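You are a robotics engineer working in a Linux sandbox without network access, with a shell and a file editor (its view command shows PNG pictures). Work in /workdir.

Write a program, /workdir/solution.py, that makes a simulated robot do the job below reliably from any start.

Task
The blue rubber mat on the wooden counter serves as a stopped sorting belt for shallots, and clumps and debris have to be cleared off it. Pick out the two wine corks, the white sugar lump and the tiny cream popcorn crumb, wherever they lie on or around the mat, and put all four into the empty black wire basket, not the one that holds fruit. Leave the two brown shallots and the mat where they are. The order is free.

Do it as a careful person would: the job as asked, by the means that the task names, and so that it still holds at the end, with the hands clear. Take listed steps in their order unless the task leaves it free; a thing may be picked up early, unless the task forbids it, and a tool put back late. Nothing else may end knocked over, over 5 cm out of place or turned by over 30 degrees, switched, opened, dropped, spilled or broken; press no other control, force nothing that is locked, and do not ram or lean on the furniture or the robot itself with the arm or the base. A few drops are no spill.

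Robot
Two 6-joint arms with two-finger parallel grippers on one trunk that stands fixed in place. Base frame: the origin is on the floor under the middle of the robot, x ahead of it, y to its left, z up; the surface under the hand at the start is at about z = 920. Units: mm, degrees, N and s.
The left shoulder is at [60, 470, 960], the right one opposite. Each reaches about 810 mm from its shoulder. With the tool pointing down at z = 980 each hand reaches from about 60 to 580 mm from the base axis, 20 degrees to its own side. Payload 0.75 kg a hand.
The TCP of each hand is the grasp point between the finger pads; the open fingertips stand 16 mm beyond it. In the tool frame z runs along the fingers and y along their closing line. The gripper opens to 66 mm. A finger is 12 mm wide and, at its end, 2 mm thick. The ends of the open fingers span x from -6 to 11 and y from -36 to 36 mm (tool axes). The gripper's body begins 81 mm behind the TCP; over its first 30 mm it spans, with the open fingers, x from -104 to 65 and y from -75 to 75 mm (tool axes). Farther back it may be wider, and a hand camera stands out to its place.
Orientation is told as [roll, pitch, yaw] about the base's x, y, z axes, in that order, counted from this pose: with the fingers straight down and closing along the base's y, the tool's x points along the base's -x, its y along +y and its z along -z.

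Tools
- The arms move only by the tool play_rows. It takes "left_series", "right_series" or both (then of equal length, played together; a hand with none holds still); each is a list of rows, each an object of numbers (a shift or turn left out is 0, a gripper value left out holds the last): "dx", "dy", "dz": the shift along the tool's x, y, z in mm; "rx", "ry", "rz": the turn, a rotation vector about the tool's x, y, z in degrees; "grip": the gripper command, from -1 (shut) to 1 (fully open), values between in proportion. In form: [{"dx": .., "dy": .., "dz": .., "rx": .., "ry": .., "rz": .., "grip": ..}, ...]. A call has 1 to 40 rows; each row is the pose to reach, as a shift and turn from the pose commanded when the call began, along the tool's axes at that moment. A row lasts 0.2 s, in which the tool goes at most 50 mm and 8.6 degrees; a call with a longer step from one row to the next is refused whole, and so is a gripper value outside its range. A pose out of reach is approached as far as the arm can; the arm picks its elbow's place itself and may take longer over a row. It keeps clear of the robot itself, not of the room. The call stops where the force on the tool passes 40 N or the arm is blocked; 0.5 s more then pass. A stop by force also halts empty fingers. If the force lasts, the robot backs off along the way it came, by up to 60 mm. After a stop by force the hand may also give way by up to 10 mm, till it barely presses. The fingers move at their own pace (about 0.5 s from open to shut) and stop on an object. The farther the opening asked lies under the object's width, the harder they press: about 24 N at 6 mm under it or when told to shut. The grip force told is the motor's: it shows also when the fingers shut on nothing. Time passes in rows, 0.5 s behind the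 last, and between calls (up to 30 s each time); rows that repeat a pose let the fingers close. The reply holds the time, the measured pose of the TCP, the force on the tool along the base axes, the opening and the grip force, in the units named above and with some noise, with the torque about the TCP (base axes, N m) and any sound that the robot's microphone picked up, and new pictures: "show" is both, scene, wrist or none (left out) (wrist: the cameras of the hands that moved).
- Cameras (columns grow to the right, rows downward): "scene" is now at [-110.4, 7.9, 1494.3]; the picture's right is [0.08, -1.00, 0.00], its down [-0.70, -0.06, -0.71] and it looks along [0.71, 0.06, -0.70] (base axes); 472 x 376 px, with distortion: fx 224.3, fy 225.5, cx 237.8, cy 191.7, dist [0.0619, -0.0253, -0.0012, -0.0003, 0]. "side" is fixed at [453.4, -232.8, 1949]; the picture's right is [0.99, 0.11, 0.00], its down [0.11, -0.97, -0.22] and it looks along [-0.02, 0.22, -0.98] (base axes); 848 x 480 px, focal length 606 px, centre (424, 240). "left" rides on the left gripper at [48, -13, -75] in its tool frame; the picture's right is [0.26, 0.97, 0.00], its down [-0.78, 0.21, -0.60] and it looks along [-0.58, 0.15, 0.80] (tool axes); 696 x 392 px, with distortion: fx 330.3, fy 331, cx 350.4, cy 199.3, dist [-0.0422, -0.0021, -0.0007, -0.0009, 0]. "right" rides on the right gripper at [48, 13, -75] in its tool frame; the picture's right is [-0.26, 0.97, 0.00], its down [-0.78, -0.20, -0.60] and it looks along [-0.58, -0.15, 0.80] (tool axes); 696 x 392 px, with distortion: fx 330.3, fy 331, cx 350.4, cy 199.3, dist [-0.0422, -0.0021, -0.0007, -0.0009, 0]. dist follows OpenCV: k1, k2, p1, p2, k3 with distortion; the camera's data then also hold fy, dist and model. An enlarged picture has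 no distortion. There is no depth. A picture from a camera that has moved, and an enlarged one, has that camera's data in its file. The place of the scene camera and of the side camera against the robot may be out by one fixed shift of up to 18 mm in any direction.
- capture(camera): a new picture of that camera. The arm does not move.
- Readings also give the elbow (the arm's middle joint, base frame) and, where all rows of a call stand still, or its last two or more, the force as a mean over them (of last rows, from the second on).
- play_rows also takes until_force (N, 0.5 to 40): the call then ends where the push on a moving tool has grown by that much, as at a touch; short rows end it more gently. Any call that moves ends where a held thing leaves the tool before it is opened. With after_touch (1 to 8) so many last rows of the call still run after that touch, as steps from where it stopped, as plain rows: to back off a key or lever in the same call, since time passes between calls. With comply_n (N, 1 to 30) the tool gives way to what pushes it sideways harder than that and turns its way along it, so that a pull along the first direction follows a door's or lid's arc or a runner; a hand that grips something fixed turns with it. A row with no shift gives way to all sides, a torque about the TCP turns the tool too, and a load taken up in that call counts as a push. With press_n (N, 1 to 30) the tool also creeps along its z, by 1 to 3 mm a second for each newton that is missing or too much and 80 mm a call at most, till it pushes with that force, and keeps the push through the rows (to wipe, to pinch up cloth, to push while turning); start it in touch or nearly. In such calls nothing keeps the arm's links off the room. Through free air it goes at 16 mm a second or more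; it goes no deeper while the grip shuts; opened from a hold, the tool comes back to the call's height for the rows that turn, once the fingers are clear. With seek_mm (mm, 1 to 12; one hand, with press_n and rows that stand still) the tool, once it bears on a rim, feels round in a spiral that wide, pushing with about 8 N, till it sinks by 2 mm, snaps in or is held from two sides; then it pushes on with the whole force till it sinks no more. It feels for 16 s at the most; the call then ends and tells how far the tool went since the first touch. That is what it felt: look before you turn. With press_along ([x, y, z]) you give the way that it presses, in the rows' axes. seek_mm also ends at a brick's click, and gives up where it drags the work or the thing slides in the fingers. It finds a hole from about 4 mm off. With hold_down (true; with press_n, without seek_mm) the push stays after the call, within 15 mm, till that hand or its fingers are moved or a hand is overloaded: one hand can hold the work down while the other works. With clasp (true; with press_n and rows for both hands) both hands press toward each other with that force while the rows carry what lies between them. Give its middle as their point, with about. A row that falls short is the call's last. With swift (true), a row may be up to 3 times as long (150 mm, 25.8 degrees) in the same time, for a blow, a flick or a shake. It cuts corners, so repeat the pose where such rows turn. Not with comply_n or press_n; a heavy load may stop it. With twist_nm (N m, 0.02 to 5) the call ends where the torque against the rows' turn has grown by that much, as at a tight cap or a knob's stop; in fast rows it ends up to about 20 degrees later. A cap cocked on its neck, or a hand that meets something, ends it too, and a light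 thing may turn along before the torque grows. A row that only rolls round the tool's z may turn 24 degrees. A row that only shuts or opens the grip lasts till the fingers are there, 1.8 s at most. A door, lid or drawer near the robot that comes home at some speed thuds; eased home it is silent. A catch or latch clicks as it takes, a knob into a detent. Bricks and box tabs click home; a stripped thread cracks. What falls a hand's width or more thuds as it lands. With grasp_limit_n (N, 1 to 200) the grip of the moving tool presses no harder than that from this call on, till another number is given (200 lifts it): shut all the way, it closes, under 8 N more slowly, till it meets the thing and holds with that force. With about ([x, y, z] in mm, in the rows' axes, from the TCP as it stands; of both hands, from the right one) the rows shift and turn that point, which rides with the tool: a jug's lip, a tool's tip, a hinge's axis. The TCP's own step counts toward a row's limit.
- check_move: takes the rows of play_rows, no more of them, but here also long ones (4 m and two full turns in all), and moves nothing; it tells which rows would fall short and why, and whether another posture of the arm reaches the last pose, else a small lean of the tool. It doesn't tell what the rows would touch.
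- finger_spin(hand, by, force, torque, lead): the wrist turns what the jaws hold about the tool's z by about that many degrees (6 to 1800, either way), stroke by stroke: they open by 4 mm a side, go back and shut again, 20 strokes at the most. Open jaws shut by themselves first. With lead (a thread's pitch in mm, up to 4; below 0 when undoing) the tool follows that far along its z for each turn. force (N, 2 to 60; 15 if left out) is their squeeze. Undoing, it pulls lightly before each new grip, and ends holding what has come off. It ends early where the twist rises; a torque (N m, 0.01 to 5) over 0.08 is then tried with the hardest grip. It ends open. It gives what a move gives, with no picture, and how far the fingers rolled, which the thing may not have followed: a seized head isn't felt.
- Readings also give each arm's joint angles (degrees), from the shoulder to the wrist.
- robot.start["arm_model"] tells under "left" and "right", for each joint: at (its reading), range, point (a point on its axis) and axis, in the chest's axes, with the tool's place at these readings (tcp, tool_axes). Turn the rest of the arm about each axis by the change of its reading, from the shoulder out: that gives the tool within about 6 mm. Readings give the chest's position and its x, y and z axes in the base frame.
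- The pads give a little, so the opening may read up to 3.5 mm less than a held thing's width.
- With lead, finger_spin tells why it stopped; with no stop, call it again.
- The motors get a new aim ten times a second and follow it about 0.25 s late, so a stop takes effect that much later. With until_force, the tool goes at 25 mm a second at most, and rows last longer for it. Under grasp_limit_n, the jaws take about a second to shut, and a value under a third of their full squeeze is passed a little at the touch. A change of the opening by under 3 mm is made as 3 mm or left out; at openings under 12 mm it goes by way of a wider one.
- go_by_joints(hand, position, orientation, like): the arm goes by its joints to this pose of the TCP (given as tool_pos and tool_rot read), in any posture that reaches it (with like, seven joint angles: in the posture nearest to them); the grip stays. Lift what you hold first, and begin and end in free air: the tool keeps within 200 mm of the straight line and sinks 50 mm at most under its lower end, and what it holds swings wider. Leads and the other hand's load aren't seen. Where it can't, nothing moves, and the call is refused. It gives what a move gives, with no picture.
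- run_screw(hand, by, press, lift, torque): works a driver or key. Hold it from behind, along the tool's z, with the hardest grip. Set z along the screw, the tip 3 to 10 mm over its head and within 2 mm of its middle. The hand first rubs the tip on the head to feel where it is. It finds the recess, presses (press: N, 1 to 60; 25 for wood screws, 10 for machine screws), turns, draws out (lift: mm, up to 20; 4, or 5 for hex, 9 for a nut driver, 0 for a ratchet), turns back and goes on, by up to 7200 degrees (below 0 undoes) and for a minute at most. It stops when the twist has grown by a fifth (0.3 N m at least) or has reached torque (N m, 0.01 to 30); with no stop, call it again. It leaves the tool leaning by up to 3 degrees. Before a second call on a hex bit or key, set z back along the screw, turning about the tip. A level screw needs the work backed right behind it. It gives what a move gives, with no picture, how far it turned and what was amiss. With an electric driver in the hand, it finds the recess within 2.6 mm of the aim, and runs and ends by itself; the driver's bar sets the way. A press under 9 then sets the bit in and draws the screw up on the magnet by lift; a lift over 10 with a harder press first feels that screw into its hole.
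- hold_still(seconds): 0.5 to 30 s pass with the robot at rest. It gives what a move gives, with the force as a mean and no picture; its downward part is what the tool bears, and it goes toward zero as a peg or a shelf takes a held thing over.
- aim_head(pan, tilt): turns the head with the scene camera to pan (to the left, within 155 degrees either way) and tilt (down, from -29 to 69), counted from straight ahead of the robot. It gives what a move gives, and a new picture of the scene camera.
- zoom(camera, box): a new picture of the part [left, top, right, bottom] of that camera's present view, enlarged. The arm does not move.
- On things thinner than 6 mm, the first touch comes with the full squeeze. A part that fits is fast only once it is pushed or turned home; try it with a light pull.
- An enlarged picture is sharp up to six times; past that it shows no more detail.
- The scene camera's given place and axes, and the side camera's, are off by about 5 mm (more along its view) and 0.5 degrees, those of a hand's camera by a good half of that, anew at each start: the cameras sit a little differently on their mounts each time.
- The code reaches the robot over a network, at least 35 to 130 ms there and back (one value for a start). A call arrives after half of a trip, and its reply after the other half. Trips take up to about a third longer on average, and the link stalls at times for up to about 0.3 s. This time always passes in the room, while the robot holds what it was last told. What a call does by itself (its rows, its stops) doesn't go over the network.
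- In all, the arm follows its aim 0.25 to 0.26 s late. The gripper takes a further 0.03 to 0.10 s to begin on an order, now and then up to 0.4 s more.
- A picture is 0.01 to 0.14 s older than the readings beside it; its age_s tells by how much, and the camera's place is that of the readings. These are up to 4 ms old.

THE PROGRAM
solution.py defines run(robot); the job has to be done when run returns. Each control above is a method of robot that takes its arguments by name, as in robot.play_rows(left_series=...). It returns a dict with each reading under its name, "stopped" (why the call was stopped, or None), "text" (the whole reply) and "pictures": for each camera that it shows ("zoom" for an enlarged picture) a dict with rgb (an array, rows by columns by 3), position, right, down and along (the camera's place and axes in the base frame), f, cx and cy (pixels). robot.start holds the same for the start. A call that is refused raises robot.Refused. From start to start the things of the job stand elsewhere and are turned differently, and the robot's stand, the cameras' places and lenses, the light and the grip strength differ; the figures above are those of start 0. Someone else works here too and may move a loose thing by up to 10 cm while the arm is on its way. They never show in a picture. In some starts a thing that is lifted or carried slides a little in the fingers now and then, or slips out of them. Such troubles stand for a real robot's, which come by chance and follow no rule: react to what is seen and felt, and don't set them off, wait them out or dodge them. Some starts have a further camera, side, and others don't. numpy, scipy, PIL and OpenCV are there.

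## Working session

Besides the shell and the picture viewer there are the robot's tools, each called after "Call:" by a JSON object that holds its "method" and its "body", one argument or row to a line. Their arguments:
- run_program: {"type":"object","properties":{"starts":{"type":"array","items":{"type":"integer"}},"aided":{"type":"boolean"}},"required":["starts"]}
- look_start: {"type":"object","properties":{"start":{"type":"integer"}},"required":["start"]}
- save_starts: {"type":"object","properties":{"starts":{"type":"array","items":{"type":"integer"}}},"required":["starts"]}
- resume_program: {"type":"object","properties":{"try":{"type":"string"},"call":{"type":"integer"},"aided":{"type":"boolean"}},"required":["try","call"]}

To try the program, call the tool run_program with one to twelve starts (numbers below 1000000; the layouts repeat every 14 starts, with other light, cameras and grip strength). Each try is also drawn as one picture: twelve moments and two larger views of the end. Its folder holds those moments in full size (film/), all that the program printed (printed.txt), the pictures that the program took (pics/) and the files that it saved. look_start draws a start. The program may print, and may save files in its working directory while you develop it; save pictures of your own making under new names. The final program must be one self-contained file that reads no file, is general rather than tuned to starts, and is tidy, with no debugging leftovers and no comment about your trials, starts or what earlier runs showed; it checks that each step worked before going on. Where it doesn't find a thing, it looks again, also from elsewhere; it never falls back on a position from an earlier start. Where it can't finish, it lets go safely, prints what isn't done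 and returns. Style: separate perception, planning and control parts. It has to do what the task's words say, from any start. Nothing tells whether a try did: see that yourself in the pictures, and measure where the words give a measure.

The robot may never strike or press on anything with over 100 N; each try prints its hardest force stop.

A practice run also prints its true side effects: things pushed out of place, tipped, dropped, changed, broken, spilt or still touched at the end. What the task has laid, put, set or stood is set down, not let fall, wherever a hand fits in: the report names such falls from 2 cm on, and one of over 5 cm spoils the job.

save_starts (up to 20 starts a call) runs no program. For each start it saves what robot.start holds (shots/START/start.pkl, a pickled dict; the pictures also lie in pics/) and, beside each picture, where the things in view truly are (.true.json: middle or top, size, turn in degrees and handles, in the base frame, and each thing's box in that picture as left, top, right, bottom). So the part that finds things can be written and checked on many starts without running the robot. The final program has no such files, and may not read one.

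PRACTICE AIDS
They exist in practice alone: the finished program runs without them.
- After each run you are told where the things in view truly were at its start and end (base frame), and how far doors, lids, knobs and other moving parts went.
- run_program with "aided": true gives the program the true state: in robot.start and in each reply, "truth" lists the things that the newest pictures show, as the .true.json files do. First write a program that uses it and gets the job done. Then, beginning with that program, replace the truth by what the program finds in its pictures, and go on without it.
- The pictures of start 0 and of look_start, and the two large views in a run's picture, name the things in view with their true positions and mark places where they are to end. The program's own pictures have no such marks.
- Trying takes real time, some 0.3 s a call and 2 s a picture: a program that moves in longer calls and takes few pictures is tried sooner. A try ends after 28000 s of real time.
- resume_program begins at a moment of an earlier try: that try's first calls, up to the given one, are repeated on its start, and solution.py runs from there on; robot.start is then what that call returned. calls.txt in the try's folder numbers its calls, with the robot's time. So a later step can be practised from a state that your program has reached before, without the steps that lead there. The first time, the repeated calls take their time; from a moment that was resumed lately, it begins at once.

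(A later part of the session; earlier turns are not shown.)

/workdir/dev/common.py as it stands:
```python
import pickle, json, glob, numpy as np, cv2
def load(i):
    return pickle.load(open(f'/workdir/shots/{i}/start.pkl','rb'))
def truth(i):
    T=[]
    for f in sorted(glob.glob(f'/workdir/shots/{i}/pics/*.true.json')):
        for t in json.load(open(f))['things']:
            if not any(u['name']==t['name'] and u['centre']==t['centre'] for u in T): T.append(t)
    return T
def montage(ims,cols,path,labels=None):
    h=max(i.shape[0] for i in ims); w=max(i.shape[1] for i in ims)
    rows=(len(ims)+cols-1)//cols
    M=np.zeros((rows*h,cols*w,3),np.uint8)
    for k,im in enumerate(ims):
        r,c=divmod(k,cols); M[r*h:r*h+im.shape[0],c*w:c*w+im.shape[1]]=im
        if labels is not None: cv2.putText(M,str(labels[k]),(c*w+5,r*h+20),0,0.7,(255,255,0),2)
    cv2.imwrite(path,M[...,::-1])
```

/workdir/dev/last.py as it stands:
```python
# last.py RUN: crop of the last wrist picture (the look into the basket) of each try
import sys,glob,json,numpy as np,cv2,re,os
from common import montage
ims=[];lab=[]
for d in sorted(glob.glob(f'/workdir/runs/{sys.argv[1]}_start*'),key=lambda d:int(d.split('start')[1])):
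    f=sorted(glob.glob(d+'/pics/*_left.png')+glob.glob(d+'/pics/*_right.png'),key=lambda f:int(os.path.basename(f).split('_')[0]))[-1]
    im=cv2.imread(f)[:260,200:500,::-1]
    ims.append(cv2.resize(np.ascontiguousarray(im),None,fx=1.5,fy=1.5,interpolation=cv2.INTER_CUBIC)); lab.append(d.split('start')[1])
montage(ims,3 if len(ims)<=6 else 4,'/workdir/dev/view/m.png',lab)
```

```bash
cd /workdir/dev; python3 last.py 024; python3 -c "
import cv2; m=cv2.imread('view/m.png'); cv2.imwrite('view/m.png',cv2.resize(m,None,fx=0.75,fy=0.75,interpolation=cv2.INTER_AREA))"; cd ..; echo 104; awk '{n=substr($0,2,3)+0} n>=126 && n<=138' runs/024_start104/log.txt | cut -c1-200; echo 107;  awk '{n=substr($0,2,3)+0} n>=95 && n<=108' runs/024_start107/log.txt | cut -c1-200
```

```text
104
[126  208.6] found Counte shall(662,180 y90 s0.91) cork(638,73 y0 s0.90) shall(460,176 y78 s0.88)
[126  208.6] survey MAP shall(662,180 y90 s0.91) cork(638,73 y0 s0.90) shall(460,176 y78 s0.88) | stored popco(556,-191 y148 s0.83) cork(584,-241 y153 s0.83) sugar(598,-201 y118 s0.80)
[126  208.6] next_transfer taker right cost 8.4 diff 2.4
[126  208.6] >line_up left cork(638,73 y0 s0.90) yaw -34 lean 42 open 48 bend 38 cost 2.1
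[127  214.4] follow left to [ 576.8  108.9 1077.9] err [-2.3 -0.3  5.1] F [-16.4, 13.2, -5.5] w 48.0
[129  216.7] follow left to [ 584.1  103.7 1011.3] err [ 0.9 -0.6 -6.9] F [-17.8, 11.3, -4.0] w 48.0
[131  217.8] found Counte shall(662,181 y93 s0.89) cork(637,72 y0 s0.92)
[132  219.2] follow left to [ 582.7  103.4 1012.5] err [ 1.   0.2 -3.7] F [12.0, -8.6, -4.3] w 48.0
[132  219.2] REACH left cork(637,72 y0 s0.92) yaw -35 lean 42 open 48 bend 39 cost 2.0 tcp [631.7  76.  956.8]
[133  221.9] follow left to [620.6  76.8 960.5] err [ 0.7 -1.7 11.4] F [-23.6, 17.1, -4.8] w 48.0
[133  221.9] approach left err [-2.2  0.4 15.4] joints [-0.2 -2.   1.4  0.7 -0.8 -0.8] force [-23.6, 17.1, -4.8]
[134  224.0] follow left to [ 582.7  103.4 1012.5] err [-0.8  0.1 -8.6] F [8.9, -5.9, -3.9] w 48.0
[134  224.0] PRINT Setback: something holds the left hand back from the cork.
[135  228.8] follow left to [ 260.  470. 1160.] err [ 1.   1.1 -0.1] F [10.2, -1.9, 8.8] w 48.0
[137  228.8] found Counte shall(460,176 y78 s0.88) shall(662,180 y90 s0.90) cork(638,73 y0 s0.90)
[137  228.8] survey MAP shall(460,176 y78 s0.88) shall(662,180 y90 s0.90) cork(638,73 y0 s0.90) | stored popco(556,-191 y148 s0.83) cork(584,-241 y153 s0.83) sugar(598,-201 y118 s0.80)
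[137  228.8] next_transfer taker right cost 11.7 diff 5.7
[137  228.8] >line_up left cork(638,73 y0 s0.90) yaw -6 lean 48 open 48 bend 36 cost 5.3
[138  234.5] follow left to [ 559.1   85.1 1083.5] err [-0.5 -0.7  2.5] F [-13.9, 16.0, -4.5] w 48.0
107
[ 96  154.1] found Counte shall(680,204 y93 s0.91) sugar(523,113 y72 s0.91) shall(478,200 y78 s0.85) cork(505,61 y0 s0.93) cork(409,57 y0 s0.94)
[ 96  154.1] survey MAP shall(680,204 y93 s0.91) sugar(523,113 y72 s0.91) shall(478,200 y78 s0.85) cork(505,61 y0 s0.93) cork(409,57 y0 s0.94) | stored popco(561,-188 y33 s0.86)
[ 96  154.1] next_transfer taker None cost 11.7 diff 9.0
[ 96  154.1] >line_up right sugar(523,113 y72 s0.91) yaw 70 lean 52 open 45 bend 27 cost 9.0
[ 97  162.4] follow right to [ 489.6   31.4 1086. ] err [-0.3  3.3  1.6] F [-13.2, -13.1, -3.0] w 45.1
[ 99  164.9] follow right to [497.7  39.  993.5] err [ 0.6 -2.2 -7. ] F [-12.9, -9.6, -0.9] w 45.1
[101  166.0] found Counte cork(505,64 y0 s0.94) shall(478,191 y75 s0.66)
[102  167.8] follow right to [496.6  39.6 993.5] err [-0.8 -0.4 -3.1] F [7.5, 6.6, -4.9] w 45.1
[102  167.8] REACH right sugar(523,113 y72 s0.91) yaw 68 lean 52 open 45 bend 29 cost 8.7 tcp [519.5 105.2 943.4]
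[103  170.5] follow right to [517.1  90.6 950.8] err [ 1.6  1.9 11.5] F [-21.6, -21.1, -2.3] w 45.1
[103  170.5] approach right err [ 0.1 -2.  14.8] joints [-0.2 -1.8  1.4  1.  -0.6 -1.4] force [-21.6, -21.1, -2.3]
[104  172.8] follow right to [496.6  39.6 993.5] err [ 0.5 -0.4 -4.4] F [13.5, 14.0, -2.4] w 45.1
[104  172.8] PRINT Setback: something holds the right hand back from the sugar lump.
[105  178.3] follow right to [ 260. -470. 1160.] err [-2.8  0.1 -0.6] F [7.9, 1.6, 7.7] w 45.1
[107  178.3] found Counte shall(680,204 y93 s0.91) sugar(523,113 y72 s0.91) cork(409,57 y0 s0.94) cork(505,61 y0 s0.93) shall(478,200 y78 s0.85)
[107  178.3] survey MAP shall(680,204 y93 s0.91) sugar(523,113 y72 s0.91) cork(409,57 y0 s0.94) cork(505,61 y0 s0.93) shall(478,200 y78 s0.85) | stored popco(561,-188 y33 s0.86)
[107  178.3] next_transfer taker right cost 13.7 diff 6.9
[107  178.3] >line_up left sugar(523,113 y72 s0.91) yaw -103 lean 31 open 45 bend 32 cost 3.0
[108  184.8] follow left to [ 515.7  151.9 1076. ] err [-3.4 -0.5 -1.1] F [5.5, -2.1, 8.8] w 44.9
```

View /workdir/dev/view/m.png

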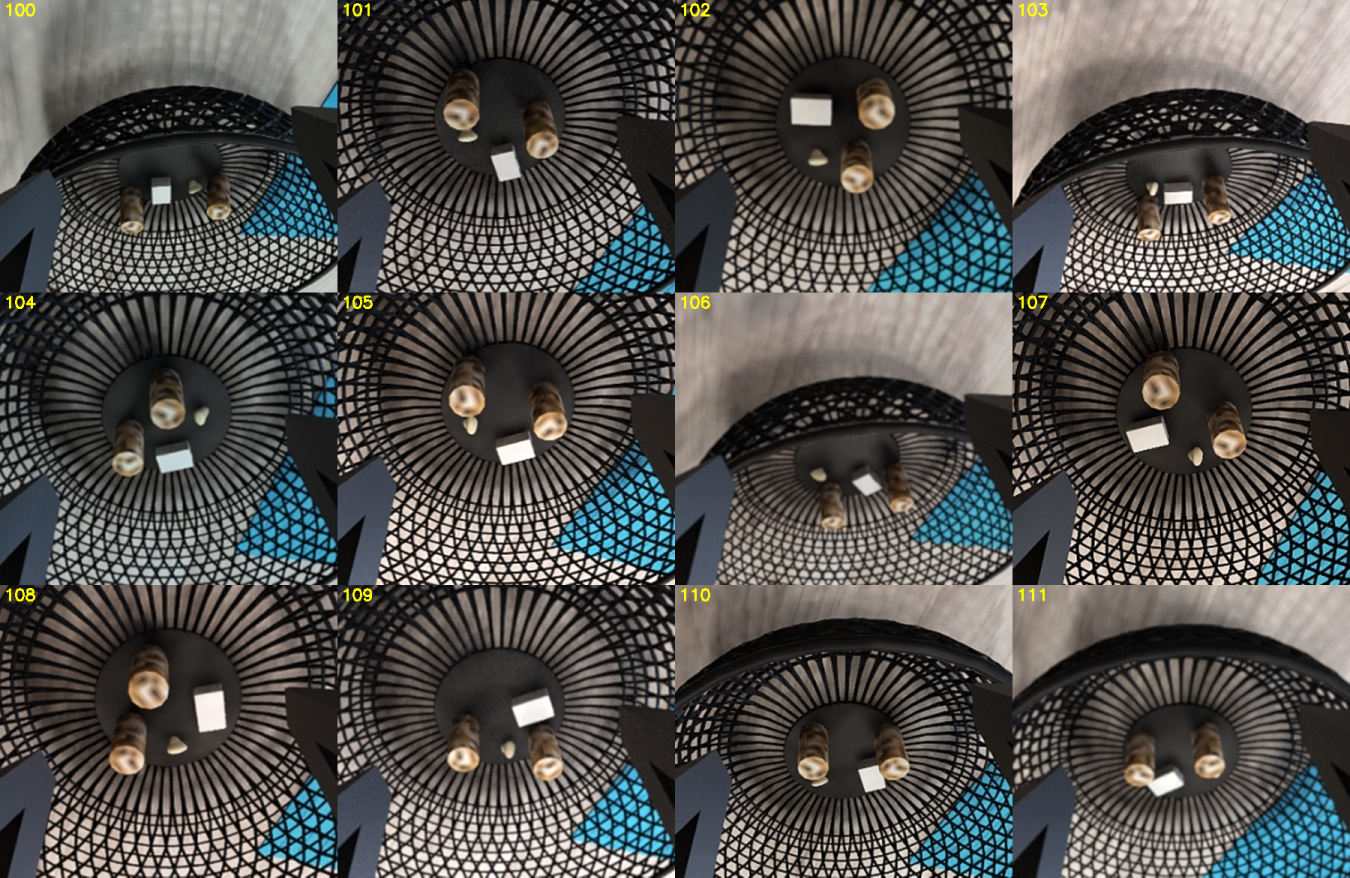

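```bash
cd /workdir; ls; ls runs | tail -15; wc -l parts/*; ls runs/024_111 runs/024_111/pics 2>/dev/null | head -80
```

```text
build.sh
dev
parts
pics
runs
shots
solution.py
start0
view
023_start86
023_start95
023_start97
024_start100
024_start101
024_start102
024_start103
024_start104
024_start105
024_start106
024_start107
024_start108
024_start109
024_start110
024_start111
  288 parts/a_geometry.py
  630 parts/b_perception.py
  357 parts/c_planning.py
  143 parts/d_control.py
  331 parts/e_task.py
   10 parts/x_search.py
   73 parts/y_grip.py
    7 parts/y_t1.py
   51 parts/y_wood.py
  132 parts/z_dev.py
 2022 total
```

```bash
cd /workdir; cat parts/d_control.py
```

```text
# ======================================================================================
# Control
# ======================================================================================

def read_joints(reply, hand):
    """An arm's joint angles, with their rounding made up for by the finer reading of the TCP."""
    kinematics = Kinematics(hand)
    joints = np.delete(reply[f"{hand}_joint angles"], 2) * JOINT_SIGNS[hand]
    place = kinematics.pose(joints)[0]
    slopes = (kinematics.pose(joints + 0.01 * np.eye(6))[0] - place).T / 0.01
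    return joints + np.linalg.pinv(slopes) @ (reply[f"{hand}_tool_pos"] - place)


class Arm:
    """Moves one soft arm along joint paths, aiming ahead of each joint by its sag and its friction."""
    MOST_ROWS = 36

    def __init__(self, robot, hand):
        self.robot, self.hand = robot, hand
        self.kinematics, self.balance = Kinematics(hand), ColourBalance()
        self.drag = np.zeros(6)  # where each joint rests in its band of friction, from -1 to 1
        self.roughness = np.ones(6)
        self.read(robot.start)

    def read(self, reply):
        self.joints = read_joints(reply, self.hand)
        self.opening = reply[f"{self.hand}_gripper_width"]

    def sag_and_friction(self, joints):
        """The joints' lags in degrees; those of shoulder and elbow grow with the weight that they bear."""
        elbow, wrist, tcp = (((point - SHOULDER[self.hand])[..., :2] * heading(joints[..., 0])).sum(-1)
                             for point in self.kinematics.chain(joints)[:3])
        outboard = 0.0083 * wrist + 0.004 * tcp
        torques = np.multiply.outer(outboard + 0.0081 * elbow, np.eye(6)[1])
        torques += np.multiply.outer(outboard - 0.0123 * elbow, np.eye(6)[2])
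        sag = [0, 0, 0, 0, -0.07, 0] - torques * [0, 0.15, 0.1, 0, 0, 0]
        friction = [0.12, 0.55, 0, 0.12, 0.2, 0.2] + np.abs(torques) * [0, 0.065, 0.14, 0, 0, 0]
        return sag, friction * self.roughness

    def play(self, rows, **options):
        """Play rows. Returns False if a force that may be mere friction has stopped them."""
        try:
            reply = self.robot.play_rows(**{f"{self.hand}_series": rows}, **options)
        except self.robot.Refused as refusal:
            raise Trouble(f"the {self.hand} arm refused a move: {refusal}") from refusal
        self.read(reply)
        if reply["stopped"]:
            self.drag = np.zeros(6)
            if "force" not in reply["stopped"] or self.joints[2] > STRETCHED_ELBOW + 10:
                raise Trouble(f"the {self.hand} arm was {reply['stopped']}")
        return not reply["stopped"]

    def track(self, path, rest, opening):
        """Play a finely divided path that begins at the present posture. Returns whether it was played through."""
        drags = [self.drag]
        for change in np.diff(path, axis=0):
            drags.append(np.clip(drags[-1] + change / 0.03, -1, 1))
        sag, friction = self.sag_and_friction(path)
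        aims = self.kinematics.subdivide(path + sag + friction * drags, 45, 8)
        for first in range(0, len(aims) - 1, self.MOST_ROWS):
            places, axes = self.kinematics.pose(aims[first:first + self.MOST_ROWS + 1])
            steps = np.c_[(places[1:] - places[0]) @ axes[0], rotation_vector(axes[0].T @ axes[1:])]
            rows = [dict(zip(("dx", "dy", "dz", "rx", "ry", "rz"), row)) for row in steps.tolist()]
            if opening is not None:
                rows[0]["grip"] = grip_command(opening)
            if not self.play(rows + rows[-1:] * rest):
                return False
        self.drag = drags[-1]
        return True

    def follow(self, path, step=28, rest=0, opening=None):
        """Go through joint postures, at most step mm a row, and then rest for some rows."""
        for _ in range(3):
            path = self.kinematics.subdivide(np.vstack([self.joints, path]), step, step / 5)
            if self.track(path, rest, opening):
                return
            path = path[min(self.error(path).argmin() + 1, len(path) - 1):]
        raise Trouble(f"the {self.hand} arm keeps being stopped by a force")

    def error(self, goal):
        return length(self.kinematics.pose(goal)[0] - self.kinematics.pose(self.joints)[0])

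    def settle(self, goal, tolerance):
        """Set the arm right in free air, and learn its friction from how far the joints that reverse fall short."""
        for _ in range(3):
            if self.error(goal) > tolerance:
                before = self.drag
                self.follow(goal, 8, rest=2)
                short = np.clip((goal - self.joints) * self.drag / self.sag_and_friction(goal)[1], -0.5, 0.5)
                self.roughness = np.clip(self.roughness * (1 + 0.25 * short * (before * self.drag < -0.99)), 0.6, 1.6)

    def approach(self, path, tolerance):
        """Go slowly along a path, set right short of its end, and land. Returns how far off its end the hand stays."""
        self.follow(path[:-1], 10, rest=2)
        if self.error(path[-2]) < 10:
            self.settle(path[-2], 1.3 * tolerance)
            self.follow(path[-1], 4, rest=2)
            for slack in (1, 1.5):
                if slack * tolerance < self.error(path[-1]) < 8:
                    self.follow(path[-1], 4, rest=2)
        return self.error(path[-1])

    def withdraw(self, path):
        """Go back along a path to its beginning, from the nearest point of it."""
        self.follow(path[max(self.error(path).argmin() - 1, 0)::-1], 12)

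    def grip(self, opening, force=None):
        options = {} if force is None else {"grasp_limit_n": force}
        self.play([{"grip": grip_command(opening)}] * 3, **options)

    def wait(self, seconds):
        self.read(self.robot.hold_still(seconds=seconds))

    def picture(self):
        self.wait(0.6)
        return self.balance.view(self.robot.capture(camera=self.hand)["pictures"][self.hand])


def grip_command(opening):
    return float(np.clip(2 * opening / FULL_OPENING - 1, -1, 1))


class Head:
    """The head camera. It stays as last aimed and takes enlarged pictures of places."""

    def __init__(self, robot):
        self.robot, self.balance, self.wide = robot, ColourBalance(), None

    def aim(self, pan, tilt):
        self.wide = self.balance.view(self.robot.aim_head(pan=pan, tilt=tilt)["pictures"]["scene"])
        return self.wide

    def picture(self):
        return self.balance.view(self.robot.capture(camera="scene")["pictures"]["scene"])

    def zoom(self, points):
        pixels = self.wide.project(points)
        low = np.clip(np.floor(pixels.min(0)) - 2, 0, self.wide.size - 20)
        high = np.clip(np.ceil(pixels.max(0)) + 2, low + 20, self.wide.size)
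        reply = self.robot.zoom(camera="scene", box=[int(v) for v in (*low, *high)])
        return self.balance.view(reply["pictures"]["zoom"])
```

```bash
cd /workdir; cat parts/e_task.py
```

```text
# ======================================================================================
# The job
# ======================================================================================

GRIP_FORCE = {"cork": 14, "sugar lump": 12, "popcorn crumb": 5}
HEAD_AIMS = ((0, 42), (0, 30), (25, 42), (-25, 42), (0, 55), (50, 42), (-50, 42))
CALIBRATION_LOOKS = (  # the point of the mat (ahead and to the left, as seen from the arm), yaw, lean, height
    (-60, 0, 0, -5, 1190), (-130, 130, 35, 10, 1100), (60, 130, -30, 25, 1090),
    (130, 0, 0, 35, 1090), (60, -130, 30, 25, 1090), (-130, -130, -35, 5, 1100),
)
SPARE_LOOKS = ((0, 0, 45, 10, 1160), (0, 0, -45, 10, 1160), (-180, 0, 0, 15, 1130))
MOST_TURNS, MOST_SEARCHES = 30, 4


class Job:
    def __init__(self, robot):
        self.setbacks = (Trouble, robot.Refused)
        self.arms = {hand: Arm(robot, hand) for hand in HANDS}
        self.head, self.head_calibration = Head(robot), HeadCalibration()
        self.calibrations = {hand: HandCalibration(hand, View.of(robot.start["pictures"][hand]), arm.joints)
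                             for hand, arm in self.arms.items()}
        self.world = self.planner = None
        self.loads = {}
        self.failures = []

    # ---- Moving about ----

    def go(self, hand, goal, opening=None, rest=0):
        self.park(but=hand)
        arm = self.arms[hand]
        widest = max(arm.opening, opening or 0)
        arm.follow(self.planner.route(hand, arm.joints, goal, widest, self.loads.get(hand)), rest=rest, opening=opening)

    def park(self, but=None):
        """Take the hands out of each other's way and out of the head camera's view of the counter."""
        for hand, arm in self.arms.items():
            home = arm.kinematics.joints(SHOULDER[hand] + [200, 0, 200], tool_axes(0, 10))
            if hand != but and arm.error(home) > 60:
                load = self.loads.get(hand)
                arm.follow(self.planner.route(hand, arm.joints, home, arm.opening, load) if self.planner else home)

    # ---- Looking with the head ----

    def zoom(self, points):
        return self.head_calibration.correct(self.head.zoom(points))

    def find_work(self):
        """Aim the head at the mat and the empty basket, and calibrate it."""
        for aim in HEAD_AIMS:
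            wide = self.head.aim(*aim)
            self.head_calibration = HeadCalibration()
            mat = find_mat(wide)
            mat = mat and self.head_calibration.fit(self.head.zoom(mat.corners(15)), mat, camera_too=True)
            if mat is None:
                continue
            wide = self.head_calibration.correct(wide)
            fruit = find_fruit(wide, mat.centre)
            rings = [centre for centre, _ in find_dark_outlines(wide, circle(RIM_RADIUS + 4), mat.centre, 650, 3.0)
                     if centre[0] > RIM_RADIUS and (fruit is None or length(centre - fruit) > RIM_RADIUS + 60)]
            for ring in sorted(rings[:5], key=lambda centre: length(centre - mat.centre)):
                basket, contrast = self.sight_basket(ring, 35)
                if contrast > 0.38:
                    self.world = World(mat, basket, fruit)
                    self.planner = Planner(self.world, self.calibrations)
                    return
        raise Trouble("the mat and the empty basket were not both found")

    def sight_basket(self, around, reach):
        arms = [part for hand, arm in self.arms.items()
                for part in self.calibrations[hand].kinematics.outlines(arm.joints)]
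        return find_basket(self.zoom(at_height(around + circle(RIM_RADIUS + reach), RIM_Z)), around, reach, arms)

    def basket_moved(self, least):
        """Look for the basket, and note its new place if it has moved by at least so much."""
        centre, contrast = self.sight_basket(self.world.basket, 115)
        moved = contrast > 0.25 and length(centre - self.world.basket) >= least
        if moved:
            self.world.move_basket(centre)
        return moved

    def survey(self):
        """Look at the basket, the mat and what lies on it, with the hands out of the way."""
        world = self.world
        self.park()
        self.basket_moved(2.5)
        for _ in range(3):
            view = self.head.zoom(np.vstack([world.mat.corners(15), world.mat.corners() + [0, 0, 45]]))
            mat = self.head_calibration.fit(view, world.mat, camera_too=False)
            if mat and length(mat.corners() - world.mat.corners()).max() < 4:
                world.see_counter(self.head_calibration.correct(view), world.mat.centre, ())
                return
            world.mat = mat or find_mat(self.head_calibration.correct(self.head.picture())) or world.mat
        raise Trouble("the mat is not to be seen")

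    # ---- Looking with the hands ----

    def corrected(self, hand, view):
        """A hand's picture in the mat's frame, and the outlines of the fingers in it."""
        calibration = self.calibrations[hand]
        return calibration.correct(view), calibration.finger_outlines(view, self.arms[hand].opening)

    def look_with(self, hand, target):
        """Take a picture with a hand's camera, and refine the calibration and the map by it."""
        view = self.arms[hand].picture()
        self.calibrations[hand].add(view, self.world.mat)
        self.calibrations[hand].fit()
        view, fingers = self.corrected(hand, view)
        self.world.see_counter(view, target[:2], fingers)

    def go_to_see(self, target, *wishes):
        """Bring the nearest hand that can see a point there. Returns that hand, or None."""
        for hand in sorted(HANDS, key=lambda hand: length(target - SHOULDER[hand])):
            goal = self.planner.look(hand, target, *wishes)
            if goal is not None:
                self.go(hand, goal, FULL_OPENING, rest=2)
                return hand
        return None

    def calibrate(self, hand):
        """Fit an arm to its camera's pictures of the mat. Returns whether enough of them agree."""
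        calibration, mat, views = self.calibrations[hand], self.world.mat, []
        for looks in (CALIBRATION_LOOKS, SPARE_LOOKS):
            for ahead, aside, *wishes in looks:
                target = at_height(mat.centre, MAT_Z) + turn(2, bearing(hand, mat.centre)) @ [ahead, aside, 0]
                goal = self.planner.look(hand, target, *wishes)
                if goal is not None:
                    self.go(hand, goal, FULL_OPENING, rest=2)
                    views.append(self.arms[hand].picture())
                    calibration.add(views[-1], mat)
            if views:
                calibration.fit_mount(views)
                if calibration.fit() >= 4:
                    break
        else:
            calibration.forget()
            return False
        for view, fingers in (self.corrected(hand, view) for view in views):
            self.world.see_counter(view, mat.centre, fingers)
        return True

    def look_into_basket(self, *wishes):
        hand = self.go_to_see(at_height(self.world.basket, BASKET_FLOOR_Z), *wishes)
        if hand:
            self.basket_moved(8)
            self.world.see_basket(*self.corrected(hand, self.arms[hand].picture()))

    def search(self):
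        """Look for what is missing: round the mat with the head, then in the basket and all round with the hands."""
        world = self.world
        spots = Grid(world.mat.centre, 720, 240).places.reshape(-1, 2)
        spots = [spot for spot in spots if world.surroundings(spot + circle(80)).any()]
        for spot in sorted(spots, key=lambda spot: length(spot - world.basket)):
            world.see_counter(self.zoom(at_height(spot + circle(165), MAT_Z)), spot, ())
        sweep = [world.basket + way for way in circle(RIM_RADIUS + 30, 6)] + [world.mat.centre]
        sweep += [corner[:2] for corner in world.mat.corners(-20)]
        looks = [partial(self.look_into_basket, yaw, 0, 1200) for yaw in (40, -40)]
        for look in looks + [partial(self.look_at, at_height(spot, MAT_Z)) for spot in sweep]:
            if world.leads or not world.missing:
                return
            look()

    def look_at(self, target):
        hand = self.go_to_see(target, 0, 0, 1140)
        if hand:
            self.look_with(hand, target)

    # ---- Picking and putting ----

    def line_up(self, reach):
        """Bring a hand to the stand-off of a pick, sighting the thing afresh. Returns the pick as then planned."""
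        hand, arm, planner = reach.hand, self.arms[reach.hand], self.planner
        self.go(hand, planner.raised(hand, reach.standoff, OVER_THE_RIM + 16), reach.opening)
        if self.basket_moved(8):
            raise Trouble("the basket has been moved")
        for _ in range(4):
            self.go(hand, reach.standoff, reach.opening, rest=2)
            self.look_with(hand, reach.load.thing.foot)
            kind, thing = reach.load.thing.kind, self.world.nearest_like(reach.load.thing, 30)
            if thing is None:
                raise Trouble(f"the {kind} is not where it was")
            reach = planner.pick(hand, thing, reach.load.lean, like=reach, failures=self.failures_at(thing))
            if reach is None:
                raise Trouble(f"the {hand} hand cannot get at the {kind}")
            if arm.error(reach.standoff) < 15 and np.abs(reach.standoff - arm.joints).max() < 12:
                break
        else:
            self.go(hand, reach.standoff, reach.opening)
        arm.follow(reach.standoff, 10, opening=reach.opening)
        return reach

    def pick(self, reach):
        """Take a thing. A hold across its corners may twist out, so other sides are tried first."""
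        arm, load, way_out = self.arms[reach.hand], reach.load, reach.path
        kind, tolerance = load.thing.kind, 1 + 0.06 * load.thing.shape.height
        try:
            if arm.approach(reach.path, tolerance) > tolerance + 4.5:
                raise Trouble(f"something holds the {reach.hand} hand back from the {kind}")
            arm.grip(0, GRIP_FORCE[kind])
            width = arm.opening
            across_corners = width > load.width + 1.2 and len(self.failures_at(load.thing)) < 3
            if across_corners or not self.holds(reach.hand, load):
                arm.grip(reach.opening)
                raise Trouble(f"no sure hold of the {kind}, with the fingers {width:.0f} mm apart")
            self.loads[reach.hand] = replace(load, width=width + 1)
            self.world.loose.remove(load.thing)
            way_out = self.planner.lift(reach)
        finally:
            arm.withdraw(way_out)

    def holds(self, hand, load):
        """Whether the fingers stand as far apart as they would with this load between them."""
        return 0.8 * np.ptp(load.thing.shape.points, axis=0).min() - 4.5 < self.arms[hand].opening < load.width + 7

    def failures_at(self, thing):
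        return [reach for reach in self.failures if length(reach.load.thing.foot - thing.foot) < 15]

    def put(self, hand, plan, register):
        """Set a hand's load down where plan(hand, load, failures) says, and enter it in a register."""
        arm, load, failures = self.arms[hand], self.loads[hand], []
        for _ in range(5):
            reach = plan(hand, load, failures)
            if reach is None:
                break
            self.go(hand, reach.standoff, rest=1)
            if self.basket_moved(6):
                continue
            try:
                arm.follow(reach.path[:4], 10)
                if self.basket_moved(6):
                    continue
                if arm.approach(reach.path[4:], 3.0) > 14:
                    failures.append(reach)
                    continue
                if not self.holds(hand, load):
                    raise Trouble(f"the {load.thing.kind} has slipped out")
                arm.grip(reach.opening)
                del self.loads[hand]
                register.append(reach.load.thing)
                return
            finally:
                arm.withdraw(reach.path)
        raise Trouble(f"no way to set the {load.thing.kind} down")

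    def free_hands(self):
        """Set down on the mat whatever a hand still holds; what has slipped out may be in the basket."""
        for hand, load in list(self.loads.items()):
            self.arms[hand].wait(1.0)
            if self.holds(hand, load):
                self.put(hand, partial(self.planner.put_on_mat, hand), self.world.loose)
            else:
                del self.loads[hand]
                self.look_into_basket()

    def choose_transfer(self):
        for allowance in (0, 5, 10):
            self.planner.allowance = allowance
            transfer = self.planner.next_transfer(self.world.debris, self.failures_at)
            if transfer:
                return transfer
        self.world.misses += 2 * [thing.foot for thing in self.world.debris]
        raise Trouble("no hand can get at what is left")

    def move_next(self):
        """Move the thing that is easiest to get at: into the basket, or to where the other hand can take it."""
        transfer = self.choose_transfer()
        reach, taker = transfer.pick, transfer.taker
        try:
            reach = self.line_up(reach)
            self.pick(reach)
        except Trouble:
            self.failures.append(reach)
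            self.world.misses.append(reach.load.thing.foot)
            raise
        if taker:
            self.put(reach.hand, partial(self.planner.put_on_mat, taker), self.world.loose)
        else:
            self.put(reach.hand, self.planner.put_in_basket, self.world.stored)
            self.look_into_basket()

    # ---- The whole ----

    def prepare(self):
        self.park()
        self.find_work()
        for hand in HANDS:
            for _ in range(3):
                self.survey()
                if self.calibrate(hand):
                    break
            else:
                raise Trouble(f"the {hand} hand could not be calibrated against the mat")

    def clear_debris(self):
        """Move things one by one, from a fresh look each time, till none is left or nothing more helps."""
        world, searches = self.world, 0
        for _ in range(MOST_TURNS):
            try:
                self.free_hands()
                self.survey()
                if world.missing and not world.leads and searches < MOST_SEARCHES:
                    searches += 1
                    self.search()
                if all(world.misses_at(thing) >= 6 for thing in world.debris):
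                    return
                self.move_next()
            except self.setbacks as trouble:
                print(f"Setback: {trouble}.")

    def report(self):
        missing = self.world.missing if self.world else WANTED
        if missing:
            print("Not done. Not seen in the basket: " + ", ".join(missing.elements()) + ".")
        elif self.world.debris:
            print("Not done. Still on the mat: " + ", ".join(thing.kind for thing in self.world.debris) + ".")
        else:
            print("Done: both corks, the sugar lump and the popcorn crumb are in the basket.")

    def run(self):
        for steps in ((self.prepare, self.clear_debris), (self.free_hands,), (self.park,)):
            try:
                for step in steps:
                    step()
            except self.setbacks as trouble:
                print(f"Stopped: {trouble}.")
        self.report()


def run(robot):
    Job(robot).run()
```

```bash
cd /workdir; ls runs/024_start111 runs/024_start111/pics | head -90; cat runs/024_start111/printed.txt | tail -20; cat dev/last.py
```

```text
runs/024_start111:
calls.txt
film
film.png
log.pkl
log.txt
pics
printed.txt
seen.pkl
solution.py

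runs/024_start111/pics:
000_left.json
000_left.png
000_right.json
000_right.png
000_scene.json
000_scene.png
000_side.json
000_side.png
002_scene.json
002_scene.png
003_zoom.json
003_zoom.png
004_zoom.json
004_zoom.png
005_zoom.json
005_zoom.png
006_zoom.json
006_zoom.png
010_left.json
010_left.png
014_left.json
014_left.png
018_left.json
018_left.png
021_left.json
021_left.png
025_left.json
025_left.png
029_left.json
029_left.png
032_zoom.json
032_zoom.png
033_zoom.json
033_zoom.png
037_right.json
037_right.png
041_right.json
041_right.png
044_right.json
044_right.png
048_right.json
048_right.png
052_right.json
052_right.png
055_right.json
055_right.png
058_zoom.json
058_zoom.png
059_zoom.json
059_zoom.png
062_zoom.json
062_zoom.png
065_left.json
065_left.png
080_zoom.json
080_zoom.png
082_zoom.json
082_zoom.png
093_zoom.json
093_zoom.png
095_right.json
095_right.png
097_zoom.json
097_zoom.png
098_zoom.json
098_zoom.png
101_zoom.json
101_zoom.png
104_left.json
104_left.png
114_zoom.json
114_zoom.png
115_zoom.json
115_zoom.png
118_zoom.json
118_zoom.png
121_left.json
121_left.png
[91] Setback: no sure hold of the popcorn crumb, with the fingers 14 mm apart.
[240] Done: both corks, the sugar lump and the popcorn crumb are in the basket.
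cpu 34 s, robot time 431 s, calls 240
# last.py RUN: crop of the last wrist picture (the look into the basket) of each try
import sys,glob,json,numpy as np,cv2,re,os
from common import montage
ims=[];lab=[]
for d in sorted(glob.glob(f'/workdir/runs/{sys.argv[1]}_start*'),key=lambda d:int(d.split('start')[1])):
    f=sorted(glob.glob(d+'/pics/*_left.png')+glob.glob(d+'/pics/*_right.png'),key=lambda f:int(os.path.basename(f).split('_')[0]))[-1]
    im=cv2.imread(f)[:260,200:500,::-1]
    ims.append(cv2.resize(np.ascontiguousarray(im),None,fx=1.5,fy=1.5,interpolation=cv2.INTER_CUBIC)); lab.append(d.split('start')[1])
montage(ims,3 if len(ims)<=6 else 4,'/workdir/dev/view/m.png',lab)
```

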